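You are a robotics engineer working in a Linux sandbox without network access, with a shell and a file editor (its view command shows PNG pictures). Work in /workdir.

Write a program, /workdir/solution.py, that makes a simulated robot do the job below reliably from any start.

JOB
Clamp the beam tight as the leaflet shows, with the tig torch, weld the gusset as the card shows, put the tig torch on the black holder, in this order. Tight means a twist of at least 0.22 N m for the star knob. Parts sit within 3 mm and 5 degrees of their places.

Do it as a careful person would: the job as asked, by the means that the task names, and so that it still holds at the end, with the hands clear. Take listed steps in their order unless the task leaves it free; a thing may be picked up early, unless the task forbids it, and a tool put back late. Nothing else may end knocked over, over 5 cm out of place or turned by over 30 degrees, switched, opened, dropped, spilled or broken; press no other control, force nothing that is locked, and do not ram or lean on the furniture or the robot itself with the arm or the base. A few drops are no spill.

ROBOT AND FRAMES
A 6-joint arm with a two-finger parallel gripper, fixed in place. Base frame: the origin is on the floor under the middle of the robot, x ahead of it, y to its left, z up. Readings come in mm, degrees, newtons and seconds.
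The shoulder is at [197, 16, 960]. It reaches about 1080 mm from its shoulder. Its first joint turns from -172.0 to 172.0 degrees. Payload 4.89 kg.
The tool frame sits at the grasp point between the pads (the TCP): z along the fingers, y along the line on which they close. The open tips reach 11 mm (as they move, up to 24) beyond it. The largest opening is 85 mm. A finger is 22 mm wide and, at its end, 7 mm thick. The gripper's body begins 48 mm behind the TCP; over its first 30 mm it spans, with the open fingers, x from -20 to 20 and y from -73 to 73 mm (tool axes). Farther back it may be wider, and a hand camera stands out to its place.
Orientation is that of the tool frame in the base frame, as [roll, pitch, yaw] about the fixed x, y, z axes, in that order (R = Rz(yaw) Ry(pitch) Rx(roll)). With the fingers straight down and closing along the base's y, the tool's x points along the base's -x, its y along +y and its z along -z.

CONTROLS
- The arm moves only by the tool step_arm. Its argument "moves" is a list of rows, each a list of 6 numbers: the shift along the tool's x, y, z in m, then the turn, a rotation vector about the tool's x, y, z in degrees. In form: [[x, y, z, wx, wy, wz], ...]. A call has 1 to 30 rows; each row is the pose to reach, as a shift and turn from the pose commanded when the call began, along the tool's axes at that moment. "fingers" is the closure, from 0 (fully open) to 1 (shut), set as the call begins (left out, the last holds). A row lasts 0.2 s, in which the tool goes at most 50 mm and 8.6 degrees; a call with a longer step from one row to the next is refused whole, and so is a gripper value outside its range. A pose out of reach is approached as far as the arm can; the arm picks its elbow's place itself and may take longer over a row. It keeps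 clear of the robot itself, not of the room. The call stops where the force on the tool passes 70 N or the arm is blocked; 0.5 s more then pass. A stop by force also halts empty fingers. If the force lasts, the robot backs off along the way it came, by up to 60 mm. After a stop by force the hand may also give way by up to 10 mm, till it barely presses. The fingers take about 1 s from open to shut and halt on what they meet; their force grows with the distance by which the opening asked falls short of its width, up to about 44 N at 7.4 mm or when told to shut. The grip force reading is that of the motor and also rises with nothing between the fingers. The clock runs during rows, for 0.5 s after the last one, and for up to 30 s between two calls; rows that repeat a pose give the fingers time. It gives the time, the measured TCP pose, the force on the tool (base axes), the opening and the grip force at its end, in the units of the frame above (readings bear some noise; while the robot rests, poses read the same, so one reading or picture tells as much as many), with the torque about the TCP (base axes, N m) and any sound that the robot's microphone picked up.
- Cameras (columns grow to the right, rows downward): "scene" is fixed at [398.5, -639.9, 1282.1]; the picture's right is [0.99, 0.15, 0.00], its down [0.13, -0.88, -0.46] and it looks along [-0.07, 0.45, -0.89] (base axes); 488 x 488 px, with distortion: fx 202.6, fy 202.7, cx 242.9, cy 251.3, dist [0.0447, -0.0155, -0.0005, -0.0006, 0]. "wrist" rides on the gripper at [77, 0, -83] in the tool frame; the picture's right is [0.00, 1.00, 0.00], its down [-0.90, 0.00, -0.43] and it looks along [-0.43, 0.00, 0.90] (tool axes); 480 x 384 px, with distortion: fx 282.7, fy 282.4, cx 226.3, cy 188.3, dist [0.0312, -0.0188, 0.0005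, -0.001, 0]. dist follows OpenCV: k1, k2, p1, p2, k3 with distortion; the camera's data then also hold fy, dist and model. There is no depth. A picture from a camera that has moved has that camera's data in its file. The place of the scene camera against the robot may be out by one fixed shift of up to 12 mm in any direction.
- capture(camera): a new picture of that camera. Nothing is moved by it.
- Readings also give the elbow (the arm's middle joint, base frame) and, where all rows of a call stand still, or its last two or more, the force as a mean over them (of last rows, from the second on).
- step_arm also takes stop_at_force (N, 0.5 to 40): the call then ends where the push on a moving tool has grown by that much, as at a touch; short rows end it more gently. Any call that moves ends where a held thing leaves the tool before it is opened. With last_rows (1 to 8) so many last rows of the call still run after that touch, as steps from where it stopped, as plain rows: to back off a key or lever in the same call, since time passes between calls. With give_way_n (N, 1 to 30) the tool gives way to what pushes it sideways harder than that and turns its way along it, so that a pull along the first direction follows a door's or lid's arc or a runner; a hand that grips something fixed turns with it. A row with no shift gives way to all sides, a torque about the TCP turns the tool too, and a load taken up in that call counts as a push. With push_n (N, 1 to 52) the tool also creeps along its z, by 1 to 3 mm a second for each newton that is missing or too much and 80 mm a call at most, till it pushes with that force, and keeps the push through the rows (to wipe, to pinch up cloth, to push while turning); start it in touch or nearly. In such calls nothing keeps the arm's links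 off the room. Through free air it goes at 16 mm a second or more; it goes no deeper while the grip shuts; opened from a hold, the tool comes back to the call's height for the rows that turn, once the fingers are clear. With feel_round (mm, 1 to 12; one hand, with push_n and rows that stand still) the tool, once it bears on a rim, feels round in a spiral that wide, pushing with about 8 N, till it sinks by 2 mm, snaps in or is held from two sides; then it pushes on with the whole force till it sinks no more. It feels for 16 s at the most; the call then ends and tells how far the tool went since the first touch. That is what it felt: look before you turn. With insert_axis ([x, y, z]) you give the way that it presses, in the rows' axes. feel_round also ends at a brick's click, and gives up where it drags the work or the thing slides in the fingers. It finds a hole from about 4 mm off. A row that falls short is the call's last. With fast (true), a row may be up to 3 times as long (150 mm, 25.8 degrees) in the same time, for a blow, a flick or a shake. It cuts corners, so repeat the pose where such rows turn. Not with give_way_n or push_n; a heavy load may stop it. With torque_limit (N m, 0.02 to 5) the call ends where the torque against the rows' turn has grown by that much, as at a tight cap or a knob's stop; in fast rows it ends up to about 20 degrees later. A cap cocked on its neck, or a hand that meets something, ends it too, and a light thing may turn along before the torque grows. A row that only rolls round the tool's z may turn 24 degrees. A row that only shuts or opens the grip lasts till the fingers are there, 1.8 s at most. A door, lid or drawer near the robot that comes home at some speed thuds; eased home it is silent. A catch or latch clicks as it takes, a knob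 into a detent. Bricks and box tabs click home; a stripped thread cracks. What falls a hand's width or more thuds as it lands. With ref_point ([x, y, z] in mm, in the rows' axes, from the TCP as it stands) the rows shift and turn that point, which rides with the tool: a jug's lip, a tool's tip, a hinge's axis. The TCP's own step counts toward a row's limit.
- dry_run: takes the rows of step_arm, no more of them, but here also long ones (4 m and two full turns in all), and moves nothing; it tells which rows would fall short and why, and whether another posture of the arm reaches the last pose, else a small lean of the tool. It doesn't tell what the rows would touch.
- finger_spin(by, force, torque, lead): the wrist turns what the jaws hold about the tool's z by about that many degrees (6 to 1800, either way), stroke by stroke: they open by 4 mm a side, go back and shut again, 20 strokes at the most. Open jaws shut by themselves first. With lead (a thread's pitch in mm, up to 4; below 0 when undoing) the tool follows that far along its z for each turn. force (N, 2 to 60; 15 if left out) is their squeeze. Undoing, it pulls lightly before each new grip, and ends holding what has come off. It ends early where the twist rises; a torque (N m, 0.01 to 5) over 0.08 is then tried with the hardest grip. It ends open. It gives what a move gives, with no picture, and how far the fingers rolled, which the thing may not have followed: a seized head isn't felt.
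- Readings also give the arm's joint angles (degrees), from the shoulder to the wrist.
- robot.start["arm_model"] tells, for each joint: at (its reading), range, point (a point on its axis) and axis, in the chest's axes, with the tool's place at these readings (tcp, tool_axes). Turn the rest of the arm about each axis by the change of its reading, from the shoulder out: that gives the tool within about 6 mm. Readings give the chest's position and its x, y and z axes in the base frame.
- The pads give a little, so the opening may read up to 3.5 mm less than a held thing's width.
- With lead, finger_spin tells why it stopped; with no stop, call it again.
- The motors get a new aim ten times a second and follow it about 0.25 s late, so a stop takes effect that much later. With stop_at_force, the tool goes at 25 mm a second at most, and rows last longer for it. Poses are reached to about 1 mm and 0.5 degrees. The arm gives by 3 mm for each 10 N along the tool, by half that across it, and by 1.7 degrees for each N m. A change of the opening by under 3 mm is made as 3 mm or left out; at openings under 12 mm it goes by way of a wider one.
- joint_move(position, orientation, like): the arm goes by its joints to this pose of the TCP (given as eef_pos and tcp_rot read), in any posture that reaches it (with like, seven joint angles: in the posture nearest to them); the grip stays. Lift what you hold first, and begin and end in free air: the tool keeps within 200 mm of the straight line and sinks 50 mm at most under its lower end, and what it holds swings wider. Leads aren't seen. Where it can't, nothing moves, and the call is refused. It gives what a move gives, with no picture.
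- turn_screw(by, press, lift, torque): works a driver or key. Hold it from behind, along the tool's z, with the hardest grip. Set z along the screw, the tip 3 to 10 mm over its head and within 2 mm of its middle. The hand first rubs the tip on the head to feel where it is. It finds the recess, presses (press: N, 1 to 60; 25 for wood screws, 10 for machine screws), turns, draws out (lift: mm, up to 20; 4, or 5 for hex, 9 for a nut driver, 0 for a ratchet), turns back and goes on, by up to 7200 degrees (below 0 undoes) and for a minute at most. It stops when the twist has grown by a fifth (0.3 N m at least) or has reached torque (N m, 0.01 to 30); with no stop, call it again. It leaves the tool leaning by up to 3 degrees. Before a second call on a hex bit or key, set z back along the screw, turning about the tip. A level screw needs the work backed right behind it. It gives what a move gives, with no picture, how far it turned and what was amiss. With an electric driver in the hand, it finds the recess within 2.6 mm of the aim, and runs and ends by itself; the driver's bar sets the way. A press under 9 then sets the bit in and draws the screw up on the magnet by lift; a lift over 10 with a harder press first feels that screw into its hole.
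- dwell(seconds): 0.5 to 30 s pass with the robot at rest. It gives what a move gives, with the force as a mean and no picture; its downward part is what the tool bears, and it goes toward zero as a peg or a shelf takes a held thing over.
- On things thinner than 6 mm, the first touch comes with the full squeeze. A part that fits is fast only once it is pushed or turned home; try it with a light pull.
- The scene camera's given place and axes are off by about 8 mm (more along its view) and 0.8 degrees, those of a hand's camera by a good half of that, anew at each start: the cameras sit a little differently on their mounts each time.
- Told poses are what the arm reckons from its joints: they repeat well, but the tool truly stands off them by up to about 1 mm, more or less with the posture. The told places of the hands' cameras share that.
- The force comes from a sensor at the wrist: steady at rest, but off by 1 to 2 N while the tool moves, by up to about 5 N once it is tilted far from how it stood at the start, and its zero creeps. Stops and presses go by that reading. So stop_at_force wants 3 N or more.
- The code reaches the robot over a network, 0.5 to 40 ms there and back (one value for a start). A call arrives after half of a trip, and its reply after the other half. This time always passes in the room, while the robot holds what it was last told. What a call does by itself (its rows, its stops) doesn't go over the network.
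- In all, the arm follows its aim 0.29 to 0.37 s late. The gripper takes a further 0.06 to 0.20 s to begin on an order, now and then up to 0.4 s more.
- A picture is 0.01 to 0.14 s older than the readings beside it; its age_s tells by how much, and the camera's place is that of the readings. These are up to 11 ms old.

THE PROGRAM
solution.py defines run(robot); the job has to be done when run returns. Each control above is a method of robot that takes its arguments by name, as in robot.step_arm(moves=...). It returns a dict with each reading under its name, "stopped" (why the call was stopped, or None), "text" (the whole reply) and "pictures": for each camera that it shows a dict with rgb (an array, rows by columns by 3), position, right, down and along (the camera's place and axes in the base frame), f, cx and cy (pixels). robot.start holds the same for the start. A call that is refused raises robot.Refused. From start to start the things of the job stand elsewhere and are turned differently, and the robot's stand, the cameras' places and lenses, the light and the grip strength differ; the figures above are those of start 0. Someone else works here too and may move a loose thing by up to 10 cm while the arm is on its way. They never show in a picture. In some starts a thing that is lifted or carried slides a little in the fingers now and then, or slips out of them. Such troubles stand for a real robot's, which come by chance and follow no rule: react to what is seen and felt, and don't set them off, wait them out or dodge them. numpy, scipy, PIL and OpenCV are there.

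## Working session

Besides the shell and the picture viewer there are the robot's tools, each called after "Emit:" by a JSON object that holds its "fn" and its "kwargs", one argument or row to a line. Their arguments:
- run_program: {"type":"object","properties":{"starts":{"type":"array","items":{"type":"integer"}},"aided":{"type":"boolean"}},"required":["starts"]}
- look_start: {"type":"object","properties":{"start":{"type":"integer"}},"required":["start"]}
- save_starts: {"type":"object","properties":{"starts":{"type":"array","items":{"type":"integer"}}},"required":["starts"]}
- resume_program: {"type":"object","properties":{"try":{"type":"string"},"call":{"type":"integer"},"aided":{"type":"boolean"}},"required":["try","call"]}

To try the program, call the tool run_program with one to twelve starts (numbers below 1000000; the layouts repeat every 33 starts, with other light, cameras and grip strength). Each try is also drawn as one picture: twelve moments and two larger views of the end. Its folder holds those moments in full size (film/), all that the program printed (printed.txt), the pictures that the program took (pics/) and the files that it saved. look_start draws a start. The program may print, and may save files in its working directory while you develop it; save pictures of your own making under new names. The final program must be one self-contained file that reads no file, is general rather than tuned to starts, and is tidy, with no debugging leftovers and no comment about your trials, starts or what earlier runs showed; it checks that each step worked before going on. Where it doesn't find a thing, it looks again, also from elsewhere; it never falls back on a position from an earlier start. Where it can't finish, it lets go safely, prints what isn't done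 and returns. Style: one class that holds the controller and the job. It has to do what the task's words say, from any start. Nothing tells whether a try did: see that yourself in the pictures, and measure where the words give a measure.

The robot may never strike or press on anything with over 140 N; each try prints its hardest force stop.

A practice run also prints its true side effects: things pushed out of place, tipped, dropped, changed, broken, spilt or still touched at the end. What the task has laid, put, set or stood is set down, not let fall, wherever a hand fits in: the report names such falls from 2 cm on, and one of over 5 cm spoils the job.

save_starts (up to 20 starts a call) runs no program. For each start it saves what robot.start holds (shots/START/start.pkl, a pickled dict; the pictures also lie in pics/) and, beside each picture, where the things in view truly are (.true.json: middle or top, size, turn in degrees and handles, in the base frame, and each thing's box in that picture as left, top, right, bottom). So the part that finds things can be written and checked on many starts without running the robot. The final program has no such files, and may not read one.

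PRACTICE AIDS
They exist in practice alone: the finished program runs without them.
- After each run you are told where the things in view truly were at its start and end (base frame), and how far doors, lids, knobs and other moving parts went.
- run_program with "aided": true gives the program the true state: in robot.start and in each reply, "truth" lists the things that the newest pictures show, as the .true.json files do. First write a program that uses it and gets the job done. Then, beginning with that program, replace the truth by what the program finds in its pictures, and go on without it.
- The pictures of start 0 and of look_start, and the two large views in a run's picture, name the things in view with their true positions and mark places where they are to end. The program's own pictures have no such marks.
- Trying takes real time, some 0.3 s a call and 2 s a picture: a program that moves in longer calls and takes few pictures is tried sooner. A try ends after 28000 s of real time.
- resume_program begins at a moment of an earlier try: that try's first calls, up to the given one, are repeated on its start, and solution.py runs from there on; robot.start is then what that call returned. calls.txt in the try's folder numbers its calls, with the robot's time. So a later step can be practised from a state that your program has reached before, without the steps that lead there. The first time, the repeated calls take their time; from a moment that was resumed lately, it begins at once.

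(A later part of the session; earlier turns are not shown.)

```bash
cd /workdir && cat src/c_see.py src/c2_find.py
```

```text
# --------------------------------------------------------------------------------------- seeing
# A view holds an undistorted picture, the camera's pose and a mask of what the hand leaves free.


def straightened(picture):
    """The picture without lens distortion, scaled so that its light parts are about 1."""
    f, cx, cy = picture["f"], picture["cx"], picture["cy"]
    lens = np.array([[f, 0, cx], [0, picture.get("fy", f), cy], [0, 0, 1]])
    ideal = np.array([[f, 0, cx], [0, f, cy], [0, 0, 1]])
    rgb = np.asarray(picture["rgb"], np.float32)
    maps = cv2.initUndistortRectifyMap(lens, np.asarray(picture.get("dist", np.zeros(5)), float), None, ideal,
                                       rgb.shape[1::-1], cv2.CV_32FC1)
    image = cv2.remap(rgb, *maps, cv2.INTER_CUBIC, borderMode=cv2.BORDER_REPLICATE)
    return cv2.GaussianBlur(image, (0, 0), 0.6) / np.float32(max(np.percentile(rgb[:220].mean(2), 80), 20))


def pixels(view, local):
    """Where points given in the camera's frame lie in the picture."""
    return local[..., :2] / np.maximum(local[..., 2:], 1.0) * view.f + view.centre


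def project(view, points):
    return pixels(view, apply(inv(view.pose), points))


def sample(image, uv, outside=0.0):
    """Reads an image at an array of pixel positions with two or more leading axes."""
    uv = np.asarray(uv, np.float32)
    values = cv2.remap(image, uv.reshape(len(uv), -1, 2), None, cv2.INTER_LINEAR,
                       borderMode=cv2.BORDER_CONSTANT, borderValue=(outside,) * 3)
    return values.reshape(uv.shape[:-1] + image.shape[2:])


def free_mask(view, margin):
    """1 where the picture shows the room, 0 where it shows the hand and along its border."""
    mask = np.zeros(view.image.shape[:2], np.uint8)
    for block in hand_blocks(view.opening)[:9]:
        corners = project(view, apply(view.tool, list(product(block[:2], block[2:4], block[4:]))))
        cv2.fillConvexPoly(mask, cv2.convexHull(np.clip(corners, -3000, 3000).round().astype(np.int32)), 1)
    mask[[0, -1]] = mask[:, [0, -1]] = 1
    return (cv2.distanceTransform(1 - mask, cv2.DIST_L2, 3) > margin).astype(np.float32)


def level_grid(x0, x1, y0, y1, z, step):
    x, y = np.meshgrid(np.arange(x0, x1, step), np.arange(y0, y1, step), indexing="ij")
    return np.stack([x, y, np.full_like(x, z, dtype=float)], -1)


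def peaks(score, floor, spacing, most):
    """The indices of the highest local maxima of a map."""
    tops = np.argwhere((score >= ndimage.maximum_filter(score, spacing)) & (score > floor))
    return [tuple(t) for t in tops[np.argsort(-score[tuple(tops.T)])][:most]]


def facing(shape, eye):
    """The edge samples that show from a point, and which of them are on the outline."""
    s = shape.samples
    first, second = (((eye - s[:, :3]) * s[:, k:k + 3]).sum(1) > 0 for k in (6, 9))
    keep = (first != second) | (first & second & (s[:, 12] == 0))
    keep[keep] = ~hidden(s[keep, :3], eye, shape.solids)
    return s[keep], (first != second)[keep]


def edge_matches(view, shape, relative, blockers, reach):
    """Pairs the shape's visible edge samples with the picture's edges up to reach pixels off."""
    s, outline = facing(shape, inv(relative)[:3, 3])
    local = apply(relative, s[:, :3])
    keep = (sample(view.free, pixels(view, local)[None])[0] > 0.99) & (local[:, 2] > 20)
    keep[keep] = ~hidden(apply(view.pose, local[keep]), view.pose[:3, 3], blockers, 0.0)
    s, outline, local = s[keep], outline[keep], local[keep]
    if len(s) < 3:
        return None
    uv = pixels(view, local)
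    along = pixels(view, local + s[:, 3:6] @ relative[:3, :3].T) - uv
    length = np.linalg.norm(along, axis=1) * local[:, 2] / view.f
    along = unit(along)
    normal = along[:, ::-1] * [1, -1]
    offsets = np.arange(-reach - 1, reach + 1.01, 0.5)
    line = uv[:, None] + offsets[:, None] * normal[:, None]
    profile = sum(sample(view.edges, line + k * along[:, None]) for k in (-1.2, 0, 1.2)) / 3
    slope = np.linalg.norm(profile[:, 2:] - profile[:, :-2], axis=2)
    before, middle, after = slope[:, :-2], slope[:, 1:-1], slope[:, 2:]
    merit = (middle >= before) * (middle > after) * middle ** 0.6 * np.exp(-(offsets[2:-2] / reach) ** 2)
    best = np.arange(len(s)), merit.argmax(1)
    bend = np.maximum(2 * middle[best] - before[best] - after[best], 1e-6)
    offset = offsets[2:-2][best[1]] + np.clip(0.25 * (after[best] - before[best]) / bend, -0.25, 0.25)
    contrast = (merit[best] > 0) * middle[best] ** 2 / (middle[best] ** 2 + 0.03 ** 2)
    return Record(view=view, points=s[:, :3], normal=normal, goal=(uv * normal).sum(1) + offset, offset=offset,
                  contrast=contrast, share=np.minimum(length, 1) * np.where(outline, 1.0, 0.4))


def fit_edges(views, shape, locate, spread, blockers=(), reaches=(5, 4, 2.5, 1.5, 1.5)):
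    """Finds the numbers x that lay the shape, at locate(view, x) in each camera, on the pictures' edges.

    spread is how far each number is expected to stray from 0. Also gives the share of the visible
    edges that the pictures bear out, and how many samples were visible.
    """
    spread = np.asarray(spread, float)
    x = np.zeros(len(spread))
    for reach in reaches:
        found = [edge_matches(v, shape, locate(v, x), blockers, reach) for v in views]
        found = [m for m in found if m]
        if not found:
            return x, 0.0, 0.0

        def misfit(numbers):
            return np.concatenate([(pixels(m.view, apply(locate(m.view, numbers), m.points)) * m.normal).sum(1) - m.goal
                                   for m in found])

        share = np.concatenate([m.share for m in found])
        trust = share * np.concatenate([m.contrast for m in found])
        start = misfit(x)
        slopes = np.stack([(misfit(x + d) - start) / 0.01 for d in np.diag(0.01 * spread)], 1)
        step = np.zeros(len(x))
        for _ in range(4):
            weight = trust / (1 + ((start + slopes @ step) / (0.35 * reach)) ** 2)
            step = -np.linalg.solve(slopes.T * weight @ slopes + np.eye(len(x)), slopes.T * weight @ start + x / spread)
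        x = x + step * spread
    return x, trust @ np.exp(-(start + slopes @ step) ** 2) / share.sum(), share.sum()


def fit_pose(views, shape, pose, axes, spread, blockers=(), reaches=(5, 4, 2.5, 1.5, 1.5)):
    """Refines a pose; spread gives the leeway of three shifts along the axes and three turns about them."""
    loose, rest = np.flatnonzero(spread), inv(axes) @ pose
    moved = lambda x: axes @ untwist(np.bincount(loose, x, 6)) @ rest
    x, support, seen = fit_edges(views, shape, lambda view, x: inv(view.pose) @ moved(x),
                                 np.asarray(spread, float)[loose], blockers, reaches)
    return Record(pose=moved(x), support=support, seen=seen)


def ring_spots(view, middle, reach=420):
    """Where yellow rings with a dark middle lie on the level plane through a point."""
    step = 1.5
    grid = level_grid(middle[0] - reach, middle[0] + reach, middle[1] - reach, middle[1] + reach, middle[2], step)
    uv = project(view, grid)
    level = sample(view.image, uv)
    yellow = level[..., :2].min(2) - 0.6 * level[..., 2]
    radius = np.hypot(*np.mgrid[-10:11, -10:11]) * step
    pattern = np.where(radius < 5.5, -1.0, (radius > 8) & (radius < 11.5)).astype(np.float32)
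    score = np.pad(cv2.matchTemplate(yellow, cv2.GaussianBlur(pattern, (0, 0), 1), cv2.TM_CCOEFF_NORMED), 10)
    score *= ndimage.minimum_filter(sample(view.free, uv), 13) > 0.5
    return np.array([grid[p] for p in peaks(score, 0.55, 11, 16)]).reshape(-1, 3)


def jig_from_spots(spots, eye):
    """The jig pose that puts most holes on the spots, and their number."""
    holes, marks = HOLES @ [1, 1j], spots[:, :2] @ [1, 1j]
    best = (0, 0, None)
    for (i, j), (a, b) in product(combinations(range(len(holes)), 2), permutations(marks, 2)):
        scale = (b - a) / (holes[j] - holes[i])
        if not 0.85 < abs(scale) < 1.15:
            continue
        misses = np.abs((a + scale * (holes - holes[i]))[:, None] - marks)
        hit = misses.min(1) < 3.5
        scale, origin = np.polyfit(holes[hit], marks[misses.argmin(1)[hit]], 1)
        if (hit.sum(), -misses.min(1)[hit].sum()) > best[:2]:
            middle = eye + (np.array([origin.real, origin.imag, spots[0, 2]]) - eye) / abs(scale)
            best = hit.sum(), -misses.min(1)[hit].sum(), flat(*middle, np.angle(scale, deg=True))
    return best[2], best[0]


def ring_middle(view, point, reach):
    """The pixel at the middle of the yellow ring that lies near a point of the plate, or None."""
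    step, half = 0.4, reach + 14
    grid = level_grid(point[0] - half, point[0] + half, point[1] - half, point[1] + half, point[2], step)
    uv = project(view, grid)
    level = sample(view.image, uv)
    off_ring = np.abs(np.hypot(*np.mgrid[-34:35, -34:35]) * step - 9.75).astype(np.float32)
    band = off_ring < 3.4
    score = cv2.matchTemplate(level[..., :2].mean(2) - level[..., 2], np.clip((1.65 - off_ring) / 0.7, -1, 1),
                              cv2.TM_CCOEFF_NORMED, mask=band.astype(np.float32))
    score = np.nan_to_num(score, posinf=0, neginf=0)
    i, j = np.unravel_index(score.argmax(), score.shape)
    if score[i, j] < 0.7 or min(i, j) == 0 or max(i, j) == len(score) - 1:
        return None
    if sample(view.free, uv[i:i + 69, j:j + 69])[band].min() < 0.5:
        return None
    fine = [step * (c - a) / (4 * b - 2 * a - 2 * c) for a, b, c in (score[i - 1:i + 2, j], score[i, j - 1:j + 2])]
    return project(view, grid[i + 34, j + 34] + [*fine, 0])


def calibrated(views):
    """The jig's pose and the camera's error on its mount that best explain the rings in the views."""
    spread = np.array([8, 8, 8, 1.5, 4, 4, 5, 0.5, 0.5, 0.5])
    camera = lambda view, x: inv(flat(*x[:4])) @ view.pose @ untwist(x[4:])
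    x = np.zeros(len(spread))
    for reach in (18, 4):
        seen = [(view, hole, ring_middle(Record(**{**vars(view), "pose": camera(view, x)}), hole, reach))
                for view in views for hole in np.c_[HOLES, np.zeros(len(HOLES))]]
        seen = [s for s in seen if s[2] is not None]
        if len(seen) < 10:
            return None
        misfit = lambda x: np.ravel([pixels(view, apply(inv(camera(view, x)), hole)) - uv for view, hole, uv in seen])
        x = least_squares(lambda x: np.r_[misfit(x) / 0.3, x / spread], x, loss="soft_l1").x
    return Record(jig=flat(*x[:4]), mount=untwist(x[4:]), error=np.median(np.abs(misfit(x))), count=len(seen))


CELL, DIRECTIONS, BORDER = 1.5, 8, 112


def bench_grey(views):
    """The colour that the bench has in these pictures."""
    grid = level_grid(-240, 180, -480, 560, BENCH, 12)
    seen = np.vstack([sample(v.image, project(v, grid))[sample(v.free, project(v, grid)) > 0.99] for v in views])
    return np.median(seen / np.maximum(seen.mean(1, keepdims=True), 0.01), 0)


def likeness(rgb, colour, grey):
    """How near pixels come to a colour, from 0 to 1. A glint counts as shiny metal."""
    red, green, blue = np.moveaxis(np.log(np.maximum(rgb / grey, 0.02)), -1, 0)
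    near = np.exp(-((red - green - colour[0]) / colour[2]) ** 2 - ((blue - green - colour[1]) / colour[3]) ** 2)
    return np.where((colour is SHINY) & (blue > 0.33), 1, near * (green > -1.7)).astype(np.float32)


def level_maps(views, area, z, colour, grey):
    """How well the views agree, at each cell of a level, on an edge of each direction and on a colour."""
    grid = level_grid(*area, z, CELL)
    total, weights = np.zeros((DIRECTIONS + 1, *grid.shape[:2]), np.float32), np.full(grid.shape[:2], 0.3, np.float32)
    for view in views:
        local = apply(inv(view.pose), grid[::8, ::8])
        inside = np.argwhere(sample(view.free, pixels(view, local)) * (local[..., 2] < 480) > 0) * 8
        if not len(inside):
            continue
        patch = tuple(slice(max(lo - 8, 0), hi + 8) for lo, hi in zip(inside.min(0), inside.max(0)))
        local = apply(inv(view.pose), grid[patch])
        uv = pixels(view, local)
        level = sample(view.image, uv)
        weight = sample(view.free, uv) * np.minimum(300 / np.linalg.norm(local, axis=2), 1).astype(np.float32) ** 3
        dx, dy = (cv2.Sobel(level, -1, *order, scale=1 / 8) for order in ((0, 1), (1, 0)))
        xx, yy, xy = (cv2.transform(a * b, np.ones((1, 3))) for a, b in ((dx, dx), (dy, dy), (dx, dy)))
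        energy = xx + yy + 1e-9
        strength = weight * np.sqrt(energy) / (np.sqrt(energy) + 0.04)
        for k, angle in enumerate(np.arange(DIRECTIONS) * 2 * np.pi / DIRECTIONS):
            across = 0.5 + (0.5 * (yy - xx) * float(np.cos(angle)) - xy * float(np.sin(angle))) / energy
            total[k][patch] += strength * (across * across) ** 2
        total[-1][patch] += weight * likeness(cv2.blur(level, (2, 2)), colour, grey.astype(np.float32))
        weights[patch] += weight
    return [np.pad(np.round(255 * m / weights).astype(np.uint16), BORDER) for m in total]


def top_edges(shape):
    """60 samples of the level edges that show from above, shared fairly between their directions."""
    s = facing(shape, np.array([0, 0, 5000.0]))[0]
    s = s[np.abs(s[:, 5]) < 0.6]
    group = np.round(np.arctan2(s[:, 4], s[:, 3]) / np.pi * 4).astype(int) % 4
    share = np.cumsum(np.bincount(group)[group] ** -0.5)
    return s[np.searchsorted(share, (np.arange(60) + 0.5) / 60 * share[-1])]


def guesses(levels, area, of_kind, rest, floor, most):
    """The poses at which a part, lying in one way on a level floor, best matches the maps."""
    s = top_edges(placed(of_kind.shape, rest))
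    inner = s[:, :3] - 3 * unit((s[:, 6:9] + s[:, 9:12]) * [1, 1, 0])
    solid = np.flatnonzero(np.abs(s[:, 6:9] + s[:, 9:12]).sum(1) > 0.1)[::2]
    maps = [levels(3 * round((floor + z) / 3)) for z in s[:, 2]]
    rows, columns = np.array(maps[0][0].shape) - 2 * BORDER

    def added(layers, points):
        total = np.zeros((rows, columns), np.uint16)
        for layer, (i, j) in zip(layers, np.round(points[:, :2] / CELL).astype(int) + BORDER):
            total += layer[i:i + rows, j:j + columns]
        return total * np.float32(1 / 255 / len(points))

    best, best_yaw = np.zeros((2, rows, columns), np.float32)
    for yaw in np.arange(0, 360 if tilt(rest) > 1 else of_kind.period, min(170 / of_kind.reach, 15)):
        ways = np.round((np.degrees(np.arctan2(s[:, 4], s[:, 3])) + yaw) / 180 * DIRECTIONS).astype(int) % DIRECTIONS
        edges = added([level[way] for level, way in zip(maps, ways)], apply(turn(z=yaw), s[:, :3]))
        score = edges * (0.2 + added([maps[k][-1] for k in solid], apply(turn(z=yaw), inner[solid])))
        best_yaw[score > best] = yaw
        best = np.maximum(best, score)
    return [(best[i, j], flat(area[0] + i * CELL, area[2] + j * CELL, floor, best_yaw[i, j]) @ rest)
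            for i, j in peaks(best, 0.1, 11, most)]


def without(view, bodies, outlines=()):
    """The view with these bodies, and the edges of those outlines, masked out."""
    mask = np.zeros(view.free.shape, np.uint8)
    for corners in (c for body in bodies for c in body.corners):
        local = apply(inv(view.pose), corners)
        if local[:, 2].min() > 10:
            cv2.fillConvexPoly(mask, cv2.convexHull(pixels(view, local).round().astype(np.int32)), 1)
    for shape in outlines:
        local = apply(inv(view.pose), facing(shape, view.pose[:3, 3])[0][:, :3])
        for uv in pixels(view, local[local[:, 2] > 10]).round().astype(int).tolist():
            cv2.circle(mask, uv, 1, 1, -1)
    return Record(**{**vars(view), "free": view.free * (1 - cv2.dilate(mask, np.ones((3, 3))))})


def clear_of(view, points, blockers):
    """Which points the view shows."""
    local = apply(inv(view.pose), points)
    shown = (sample(view.free, pixels(view, local)[None])[0] > 0.99) & (local[:, 2] > 20)
    shown[shown] = ~hidden(points[shown], view.pose[:3, 3], blockers, 0.0)
    return shown


def best_views(views, points, count):
    """The views that show these points largest."""
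    merits = [clear_of(v, points, ()) @ np.linalg.norm(points - v.pose[:3, 3], axis=1) ** -2.0 for v in views]
    return {k for k in np.argsort(merits)[-count:] if merits[k] > 0.1 * max(merits)}


def examine(views, of_kind, pose, spread, others, grey, axes=None, reaches=(5, 4, 2.5, 1.5, 1.5)):
    """Fits a part to the best views, and rates how well its edges and its colour are borne out."""
    middle, inner = apply(pose, of_kind.middle), apply(pose, of_kind.inner)
    pieces = [inner[of_kind.inner[:, 1] * side > 120] for side in (1, -1)] if of_kind.long else []
    views = [views[k] for k in best_views(views, inner, 5 - len(pieces)).union(*(best_views(views, p, 3) for p in pieces))]
    blockers = [planes for shape in others for planes, (lo, hi) in zip(shape.solids, shape.bounds)
                if np.maximum(lo - middle, middle - hi).max() < of_kind.reach + 70]
    fit = fit_pose(views, of_kind.shape, pose, shift(*middle) if axes is None else axes, spread, blockers, reaches)
    top = apply(fit.pose, of_kind.inner[inner[:, 2] >= np.percentile(inner[:, 2], 75 * (of_kind is PINS))])
    colours = [sample(v.image, project(v, top)[None])[0][clear_of(v, top, blockers)] for v in views]
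    fit.colour = likeness(np.vstack(colours + [np.zeros((1, 3))]), of_kind.colour, grey).mean()
    fit.merit = (fit.seen > 15) * fit.support * (0.5 + fit.colour)
    fit.sure = fit.merit > 0.42
    return fit


def leeway(of_kind, pose, rise=0.0, rock=0.0):
    """How far a part may be off a pose: three shifts and three turns."""
    swing = min(150 / of_kind.reach, 10)
    return [3, 3, rise, rock * swing, rock * swing, 0 if of_kind is PINS and tilt(pose) < 10 else swing]


def slid(views, shape, pose):
    """The pose of a long part, moved along its length to where its ends show best."""
    ends = shape_of(shape.samples[np.abs(shape.samples[:, 1]) > 145], shape.solids, shape.corners)
    views = [views[k] for y in (-160, 160) for k in best_views(views, apply(pose, [(0, y - 20, 12), (0, y + 20, 12)]), 3)]
    fits = [fit_pose(views, ends, pose @ shift(y=y), pose, [0, 4, 0, 0, 0, 0], reaches=(4, 2, 1.5)) for y in range(-24, 25, 6)]
    return max(fits, key=lambda f: f.support).pose


def refined(views, of_kind, pose, others, grey):
    """The fit of a part as it lies on the level, or tilted where that is clearly better."""
    level = examine(views, of_kind, pose, leeway(of_kind, pose, 1.0), others, grey)
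    if level.support < 0.27:
        return level
    if of_kind.long:
        level = examine(views, of_kind, slid(views, of_kind.shape, level.pose), leeway(of_kind, pose, 1.0), others, grey)
    tilted = examine(views, of_kind, level.pose, leeway(of_kind, pose, 3.0, 1.0), others, grey)
    hover = apply(level.pose, np.vstack(of_kind.shape.corners))[:, 2].min() - BENCH
    if hover < 1.3:
        level = examine(views, of_kind, shift(z=-hover) @ level.pose, leeway(of_kind, pose), others, grey, reaches=(2, 1.5))
    if 10 < tilt(pose) < 80:
        tilted.merit -= 0.06
        return tilted
    return tilted if tilted.support > level.support + 0.1 and apart(tilted.pose, level.pose)[1] > 6 else level


def dimmed(view):
    """The view without glints, which drown the faint outline of a lying pin."""
    local = cv2.medianBlur(np.clip(128 * view.image, 0, 255).astype(np.uint8), 41) / np.float32(128)
    return Record(**{**vars(view), "edges": np.minimum(view.image, 1.1 * local)})


def overlap(part, shapes):
    """How deep a part lies in the shapes. The spigot of a pin in a hole doesn't count."""
    inner = np.vstack([part.kind.inner, part.kind.middle])
    if part.kind is PINS and np.linalg.norm(SOCKETS - part.pose[:2, 3], axis=1).min() < 3:
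        inner = inner[inner[:, 2] > 16]
    return -clearance(apply(part.pose, inner), shapes, 2.0)


def find_parts(views, area, wanted, known, grey, anywhere=False):
    """Finds the wanted parts (a list of kinds) besides the known things.

    As a rule they are taken to stand on the bench; with anywhere they may as well have fallen, or lie on the jig.
    """
    found, clutter = [], [HOLDER] + [JIG] * (not anywhere)
    outlines = [PIN_RACK, BAR_RACK, BENCH_TOP] + [JIG, RINGS] * anywhere
    views = [without(v, [t.body for t in known] + clutter, outlines) for v in views]
    rounds = [slice(None)] if anywhere else [slice(1), slice(1, None)]
    for of_kind, rests in product((TORCHES, STRAPS, KNOBS, GUSSETS, TUBES, BARS, RIBS, PINS), rounds):
        missing = sum(k is of_kind for k in wanted) - sum(t.kind is of_kind for t in found)
        if missing <= 0:
            continue
        clean = [without(v, [t.body for t in found]) for v in views]
        dim = lru_cache(None)(lambda: [dimmed(v) for v in clean])
        levels = lru_cache(None)(lambda z: level_maps(clean, area, z, of_kind.colour, grey))
        floors = lambda rest: [BENCH] + [BENCH + 5] * (of_kind is PINS and rest is PINS.rests[0]) + [0, 24] * anywhere
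        options = [g for rest in of_kind.rests[rests] for floor in floors(rest)
                   for g in guesses(levels, area, of_kind, rest, floor, missing + 2)]
        fits = [refined(dim() if of_kind is PINS and tilt(pose) > 10 else clean, of_kind, pose, (), grey)
                for _, pose in sorted(options, key=lambda g: -g[0])[:2 * missing + 7]]
        for fit in sorted(fits, key=lambda f: -f.merit):
            part = thing(of_kind, fit.pose)
            good = missing and fit.sure and overlap(part, FIXTURES + [t.body for t in known + found]) < 4
            if DEBUG: DEBUG('   ', of_kind.name, apply(fit.pose, of_kind.middle).round(), round(tilt(fit.pose)), round(yaw_of(fit.pose @ turn(y=-90 * (tilt(fit.pose) > 10)))), f'{fit.support:.2f} {fit.colour:.2f} {fit.seen:.0f}', round(overlap(part, FIXTURES + [t.body for t in known + found]), 1), good)
            if good:
                found.append(part)
                missing -= 1
    return found
DEBUG = None
```

```bash
cd /workdir && sed -n 1,370p src/d_job.py
```

```text
# -------------------------------------------------------------------------------------- the job

CAMERA = np.array([77.0, 0.0, -83.0])
SIGHT = unit([-0.25, 0.0, 0.97])
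HOVER = 42.0
SEARCH_AREA = (-262, 215, -500, 590)
PROBES = [(0, 0)] + [radius * way for radius, count in ((1.6, 4), (3.2, 8)) for way in circle(1, count)]
TIGHT, PITCH = 0.36, 1.25
SEAM_X, SEAM_Z, SEAM_ENDS = -16.0, 25.0, (-45.5, 46.5)
SEAM_MARKS = np.arange(-42.0, 43.0, 2.0)
ARC_GAP, WELD_STEP = 3.2, 1.25


def torch_at(y, height, inset=0.0):
    """The torch's pose with its tip over a point of the seam, or inset from it toward the gusset."""
    return shift(*(SEAM_X + inset, y, SEAM_Z + height) - TORCH_HEAD[:3, 3])


INSPECTION = torch_at(52, 45, -35)


class WeldJob:
    """Holds the arm's state and what is known of the bench, and does the job."""

    def __init__(self, robot):
        self.robot, self.reply = robot, robot.start
        self.frame = np.eye(4)
        self.aim = self.tool()
        self.opening = FULL_OPENING
        self.mounts, self.correction, self.margin, self.grey = [], np.eye(4), 20, np.ones(3)
        self.fixed, self.loose, self.seated, self.load = [], [], [], None
        self.setbacks = []

    # ---- moving

    def tool(self):
        pose = shift(*self.reply["eef_pos"])
        pose[:3, :3] = Rotation.from_euler("xyz", self.reply["tcp_rot"], degrees=True).as_matrix()
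        return inv(self.frame) @ pose

    def joints(self, pose):
        return joints_for(self.frame @ pose)

    def send(self, poses, **options):
        """Goes through the poses, one a row, and tells whether it got to the last."""
        for first in range(0, len(poses), 30):
            batch = poses[first:first + 30]
            rows = [(twist(inv(self.aim) @ p) * [0.001, 0.001, 0.001, 1, 1, 1]).tolist() for p in batch]
            self.reply = self.robot.step_arm(moves=rows, **options)
            if self.reply["stopped"] or "out of reach" in self.reply["text"]:
                self.aim = self.tool()
                return False
            self.aim = mean_pose([batch[-1], self.tool()])
        return True

    def glide(self, goal, step=20.0):
        """Moves straight to a pose, by about step mm a row."""
        return self.send(line(self.aim, goal, step))

    def rise(self, height, step=15.0):
        return self.glide(shift(z=height) @ self.aim, step)

    def feel(self, goal, step, force):
        """Moves straight to a pose till the tool meets something, and tells whether it got there."""
        start = self.aim
        if self.send(line(start, goal, step), stop_at_force=force):
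            return True
        if "row's line" in self.reply["text"]:
            way = twist(inv(start) @ goal)
            share = twist(inv(start) @ self.tool())[:3] @ way[:3] / (way[:3] @ way[:3])
            self.aim = start @ untwist(share * way)
        return False

    def fingers(self, opening):
        """Opens the fingers that far; 0 shuts them on what is between them."""
        aim = self.aim
        if self.send([aim], fingers=float(np.clip(1 - opening / FULL_OPENING, 0, 1))):
            self.aim = aim
        self.opening = opening or self.reply["width"]

    def things(self, but=None):
        return [t for t in self.loose + self.seated if t is not but]

    def obstacles(self, but=None):
        return self.fixed + [t.body for t in self.things(but)]

    def room(self, tool, opening, shapes):
        """How much room hand and arm have in a pose; below 0 where it is blocked or out of reach."""
        q = self.joints(tool)
        if q is None:
            return -99.0
        if not shapes:
            return 30.0
        balls = posture(q)[1]
        centres, lowest = apply(inv(self.frame), balls[:, :3]), apply(tool, hand_points(round(opening)))[:, 2].min()
        if q[0] < LEAST_PAN or lowest < BENCH + 1.4 or centres[:, 2].min() < BENCH + 70:
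            return -1.0
        return min(hand_clearance(tool, opening, shapes), clearance(centres, shapes, balls[:, 3]) - 5)

    def carried_points(self):
        return apply(self.load.hold, self.load.kind.shape.samples[::3, :3]) if self.load else np.zeros((0, 3))

    def raised(self, pose, level):
        """The pose lifted till hand and load are above a level, and drawn in as far as reach needs."""
        lowest = apply(pose, np.vstack([hand_points(round(self.opening)), self.carried_points()]))[:, 2].min()
        pose = shift(z=max(level - lowest, 0)) @ pose
        inward = turn(z=self.radial(pose[:3, 3]))[:3, 0] * -10
        return next((p for p in (shift(*inward * k) @ pose for k in range(12)) if self.joints(p) is not None), None)

    def swing(self, start, goal):
        """The poses on the way from one pose to another as the joints turn evenly."""
        first, last = self.joints(start), self.joints(goal)
        pace = 28 if self.load else 44
        count = int(max(np.abs(last - first).max() / 8, apart(start, goal)[0] / pace)) + 1
        while True:
            poses = [inv(self.frame) @ posture(q)[0] for q in np.linspace(first, last, count + 1)]
            if all((apart(a, b) < (pace, 8)).all() for a, b in zip(poses, poses[1:])):
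                return poses
            count += 1 + count // 8

    def route(self, goal):
        """The lowest way to a pose that keeps clear of everything: up, across and down."""
        shapes, carried = self.obstacles(), self.carried_points()
        for level in (20, 42, 60, 80, 110, 140, 190, 260, 330):
            start, end = self.raised(self.aim, level), self.raised(goal, level)
            if start is None or end is None:
                continue
            poses = self.swing(start, end)
            checks = poses + [mean_pose(pair) for pair in zip(poses, poses[1:])]
            if all(self.room(p, self.opening, shapes) > 10 and (not self.load or clearance(apply(p, carried), shapes) > 10)
                   for p in checks):
                return line(self.aim, start, 20) + poses[1:] + line(end, goal, 20) + [goal]
        raise RuntimeError("there is no free way for the arm")

    def travel(self, goal):
        """Goes to a pose, and tells whether it got there with what it holds."""
        for _ in range(3):
            arrived = self.send(self.route(goal))
            if self.dropped():
                return False
            if arrived:
                return True
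            self.rise(25)
        raise RuntimeError("the arm is blocked")

    # ---- looking

    def look(self):
        picture = self.robot.capture(camera="wrist")["pictures"]["wrist"]
        told = shift(*picture["position"])
        told[:3, :3] = Rotation.from_matrix(np.array([picture[k] for k in ("right", "down", "along")]).T).as_matrix()
        told = inv(self.frame) @ told
        self.mounts.append(inv(self.tool()) @ told)
        image = straightened(picture)
        view = Record(image=image, edges=image, f=picture["f"], centre=np.array([picture["cx"], picture["cy"]]),
                      pose=told @ self.correction, tool=told @ inv(mean_pose(self.mounts[:40])), opening=self.reply["width"])
        view.free = free_mask(view, self.margin)
        return view

    def radial(self, point):
        """The heading that points from the shoulder to a point."""
        out = np.asarray(point) - apply(inv(self.frame), SHOULDER)
        return np.degrees(np.arctan2(out[1], out[0]))

    def viewpoint(self, point, distance, heading=None, lean=10):
        """A free pose from which the camera sees a point, as near to the heading and lean as can be."""
        heading = self.radial(point) if heading is None else heading
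        options = [(abs(tip) + abs(off) / 2 + more / 3, distance + more, heading + off, lean + tip)
                   for tip in range(-70, 31, 10) for off in (0, -30, 30, -60, 60, -90, 90, -135, 135, 180)
                   for more in (0, 50, 110, 200)]
        shapes = self.obstacles()
        for _, away, toward, slant in sorted(options):
            pose = hand(*point, toward, slant) @ shift(*(-away * SIGHT - CAMERA))
            if -52 < slant < 45 and self.joints(shift(z=30) @ pose) is not None and self.room(pose, FULL_OPENING, shapes) > 20:
                return pose
        return None

    def look_at(self, *targets):
        """Takes a picture of each target (point, distance, heading, lean) that can be seen."""
        if self.opening < FULL_OPENING:
            self.fingers(FULL_OPENING)
        poses = [self.viewpoint(*target) for target in targets]
        return [self.look() for pose in poses if pose is not None and self.travel(pose)]

    def find_jig(self):
        bearing = self.radial(self.aim[:3, 3])
        for radius, heading in product((720, 560, 880), sorted((0, -25, 25, -50, 50), key=lambda h: abs(h - bearing))):
            point = apply(flat(SHOULDER[0], 0, 760, heading), (radius, 0, 0))
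            for needed, distance in ((3, 420), (6, 380)):
                found = [jig_from_spots(ring_spots(view, point), view.pose[:3, 3])
                         for view in self.look_at((point, distance, heading))]
                jig, count = found[0] if found else (None, 0)
                if count >= 5:
                    yield jig
                if count < needed:
                    break
                point, heading = jig[:3, 3], yaw_of(jig)

    def move_frame(self, pose):
        self.frame, self.aim = self.frame @ pose, inv(pose) @ self.aim

    def calibrate(self):
        """Makes the jig the frame of all poses, and finds how the camera sits on its mount."""
        for jig in self.find_jig():
            self.move_frame(jig)
            self.fixed = FIXTURES + [STANDS, placed(TORCH, TORCH_HOME)]
            views = self.look_at(*(((x, y, 0), *rest) for x, y, *rest in (
                (-10, 140, 300, -90, 0), (-35, 145, 165, -90, 0), (-35, 145, 165, 0, 0), (-10, 140, 215, 0, 25),
                (-35, 145, 165, 90, 0), (-10, 0, 330, 90, -10), (-35, -145, 165, 90, 0), (-35, -145, 165, 0, 0),
                (-10, -140, 215, 0, -25), (-35, -145, 165, -90, 0))))
            found = calibrated(views)
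            if found and found.error < 0.6:
                self.move_frame(found.jig)
                self.correction, self.margin = found.mount, 4
                self.fixed, self.loose = FIXTURES + [STANDS], [thing(TORCHES, TORCH_HOME)]
                for view in views:
                    view.pose, view.tool = inv(found.jig) @ view.pose @ found.mount, inv(found.jig) @ view.tool
                    view.free = free_mask(view, self.margin)
                return views
            self.move_frame(inv(jig))
            self.fixed = []
        raise RuntimeError("the jig wasn't found")

    def missing(self):
        """The kinds of the parts whose whereabouts aren't known, one entry for each part."""
        return [k for k in (*KIT, TORCHES) for _ in range(len(k.places) - sum(t.kind is k for t in self.things()))]

    def scan(self, area, rows, columns, distance, slant=0):
        """Takes pictures all over an area of the bench."""
        xs, ys = (lo + (np.arange(n) + 0.5) / n * (hi - lo) for lo, hi, n in zip(area[::2], area[1::2], (rows, columns)))
        points = [(x, y, BENCH) for k, x in enumerate(xs) for y in ys[::-1 if k % 2 else 1]]
        return self.look_at(*((p, distance, self.radial(p) + slant, 10 - abs(slant) / 3) for p in points))

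    def survey(self, views=()):
        """Looks over the whole bench for the missing parts; again and from elsewhere if some stay missing."""
        views = list(views)
        for columns, distance, slant, anywhere in ((7, 300, 0, False), (8, 230, 50, False), (6, 260, -50, True)):
            views += self.scan(SEARCH_AREA, 3, columns, distance, slant)
            self.grey = bench_grey(views)
            self.loose += find_parts(views, SEARCH_AREA, self.missing(), self.things(), self.grey, anywhere)
            if not self.missing():
                return

    def close_views(self, part, count):
        """Takes pictures of a part from near by: of both ends of a long one, else from count sides."""
        middle = middle_of(part)
        if part.kind.long:
            across = self.radial(middle) + wrap(yaw_of(part.pose) - self.radial(middle), 180)
            return self.look_at(*((apply(part.pose, (0, y, 12)), 185, across + side, 0)
                                  for y in (-140, 140) for side in (-45, 45)[:count // 2]))
        return self.look_at(*((middle, 165, self.radial(middle) + side, lean)
                              for side, lean in ((-70, -12), (70, -12), (0, -20), (0, 35))[:count]))

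    def search(self, of_kind, point, radius, views=(), anywhere=False):
        """Looks round a point for one part that isn't accounted for."""
        spots = np.add.outer(point[:2], (-radius, radius))
        area = np.clip(spots.ravel(), np.repeat(SEARCH_AREA[::2], 2), np.repeat(SEARCH_AREA[1::2], 2))
        if not views:
            wide = np.clip(area + of_kind.reach / 2 * np.array([-1, 1, -1, 1]), -500, (215, 215, 590, 590))
            views = self.scan(wide, 2, 2 + of_kind.long, 260)
        found = find_parts(views, area, [of_kind], self.things(), self.grey, anywhere)
        self.loose += found
        return found[0] if found else None

    def forget(self, part):
        self.loose = [t for t in self.loose if t is not part]

    def locate(self, part, anywhere=False):
        """Measures a loose part from near by. If it is gone, it is looked for round about."""
        of_kind, middle = part.kind, middle_of(part)
        lying = of_kind is PINS and tilt(part.pose) > 10
        views = self.close_views(part, 4 if lying or anywhere else 2)
        self.forget(part)
        if lying or anywhere and not of_kind.long:
            found = self.search(of_kind, middle, 25, views, anywhere)
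        else:
            fit = refined(views, of_kind, part.pose, self.obstacles(), self.grey)
            found = thing(of_kind, fit.pose) if fit.sure and fit.support > 0.45 else None
            self.loose += [found] if found else []
        if found:
            found.measured = True
        else:
            self.search(of_kind, middle, 125, anywhere=anywhere)
        return found

    # ---- planning

    def fit_cost(self, tool, width, gaps, part, shapes):
        """How tight it is for the hand to come down round a part, and the opening for it; None if it can't."""
        if any(self.joints(shift(z=z) @ tool) is None for z in (-4, 0, 50)):
            return None
        options = []
        for gap in gaps:
            opening = min(max(width + 2 * gap, 14), FULL_OPENING)
            room = self.room(tool, opening, shapes)
            if room > 1.2 and hand_clearance(tool, opening, [part]) > 1.2:
                room = min(room, *(self.room(shift(z=z) @ tool, opening, shapes) for z in (20, 45)))
                if room > 1.2:
                    options.append((0.6 * max(4.5 - room, 0) + 0.25 * (gaps[0] - gap), opening))
            if options and options[-1][0] < 0.01:
                break
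        setbacks = sum((apart(tool, pose) < (20, 15)).all() for pose in self.setbacks)
        return min(((cost + 2 * setbacks, opening) for cost, opening in options), default=None)

    def taking(self, part, grip, shapes):
        """How tight it is to take a part with a grip, and the opening for it; None if it can't be done."""
        if not hasattr(grip, "taking"):
            skew = np.radians(abs(grip.skew))
            width = grip.width / np.cos(skew) + 22 * np.tan(skew)
            grip.taking = self.fit_cost(grip.tool, width, (7, 4.5, 2.5), part.body, shapes)
            if grip.skew and grip.taking and overlap(thing(part.kind, grip.tool @ grip.hold), shapes) > 0:
                grip.taking = None
        return grip.taking

    def plan(self, part, options, places, most_tilt=60):
        """The best of the grips that takes a part to one of the places, or None."""
        shapes, best, known = self.obstacles(but=part), None, {}
        for grip in options:
            if best and grip.cost + 0.4 >= best.cost:
                break
            ends = [(place, place @ inv(grip.hold)) for place in places]
            ends = [(place, tool) for place, tool in ends if tool[2, 2] < 0 and tilt(tool) < most_tilt]
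            if not ends or not self.taking(part, grip, shapes):
                continue
            roll = self.joints(grip.tool)[5]
            for place, tool in ends:
                q = self.joints(tool)
                if q is None:
                    continue
                cost = grip.cost + grip.taking[0] + (tilt(tool) / 30) ** 2 + (abs(roll) + abs(q[5]) + abs(q[5] - roll)) / 900
                if best and cost >= best.cost:
                    continue
                key = tool.round(1).tobytes()
                if key not in known:
                    known[key] = self.fit_cost(tool, grip.width, (4, 2.5), placed(part.kind.shape, place), shapes)
                if known[key] and (not best or cost + known[key][0] < best.cost):
                    best = Record(part=part, grip=grip, opening=grip.taking[1], place=place, release=known[key][1],
                                  cost=cost + known[key][0], parking=False)
        return best

    def plan_seating(self, part, place):
        return self.plan(part, grips(part), [place @ t for t in part.kind.turns], 3 if part.kind is KNOBS else 60)

    def free_spots(self, part, rest):
        """The poses in which a part could be laid on the open bench, the handiest first."""
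        shapes, shoulder, middle = self.obstacles(but=part), apply(inv(self.frame), SHOULDER), middle_of(part)
        spots = level_grid(-210, 160, -460, 560, BENCH, 30).reshape(-1, 3)
        far = np.linalg.norm((spots - shoulder)[:, :2], axis=1)
        effort = np.linalg.norm(spots - middle, axis=1) + 6 * np.maximum(np.abs(far - 660) - 170, 0)
        for spot in spots[np.argsort(effort)]:
            if clearance(spot[None] + 8 * UP, shapes, 20) < 25:
                continue
            for yaw in sorted(range(-180, 180, 30), key=abs):
                laid = thing(part.kind, flat(*spot, yaw) @ rest)
                if on_bench(laid) and overlap(laid, shapes) < -20:
                    yield laid.pose

    def plan_parking(self, part, target=None):
        """A plan that lays a part on the open bench, from where it can go on to its target."""
        shapes = self.obstacles(but=part)
        options = list(islice((g for g in grips(part, (0, -15, 15, -30, 30)) if self.taking(part, g, shapes)), 20))
        for rest in landings(part) if options else ():
            for place in islice(self.free_spots(part, rest), 150):
                plan = self.plan(part, options, [place], 65)
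                if not plan:
                    continue
                self.forget(part)
                onward = target is None or rest[2, 2] < 0.9 and part.kind is not PINS or self.plan_seating(thing(part.kind, place), target)
```

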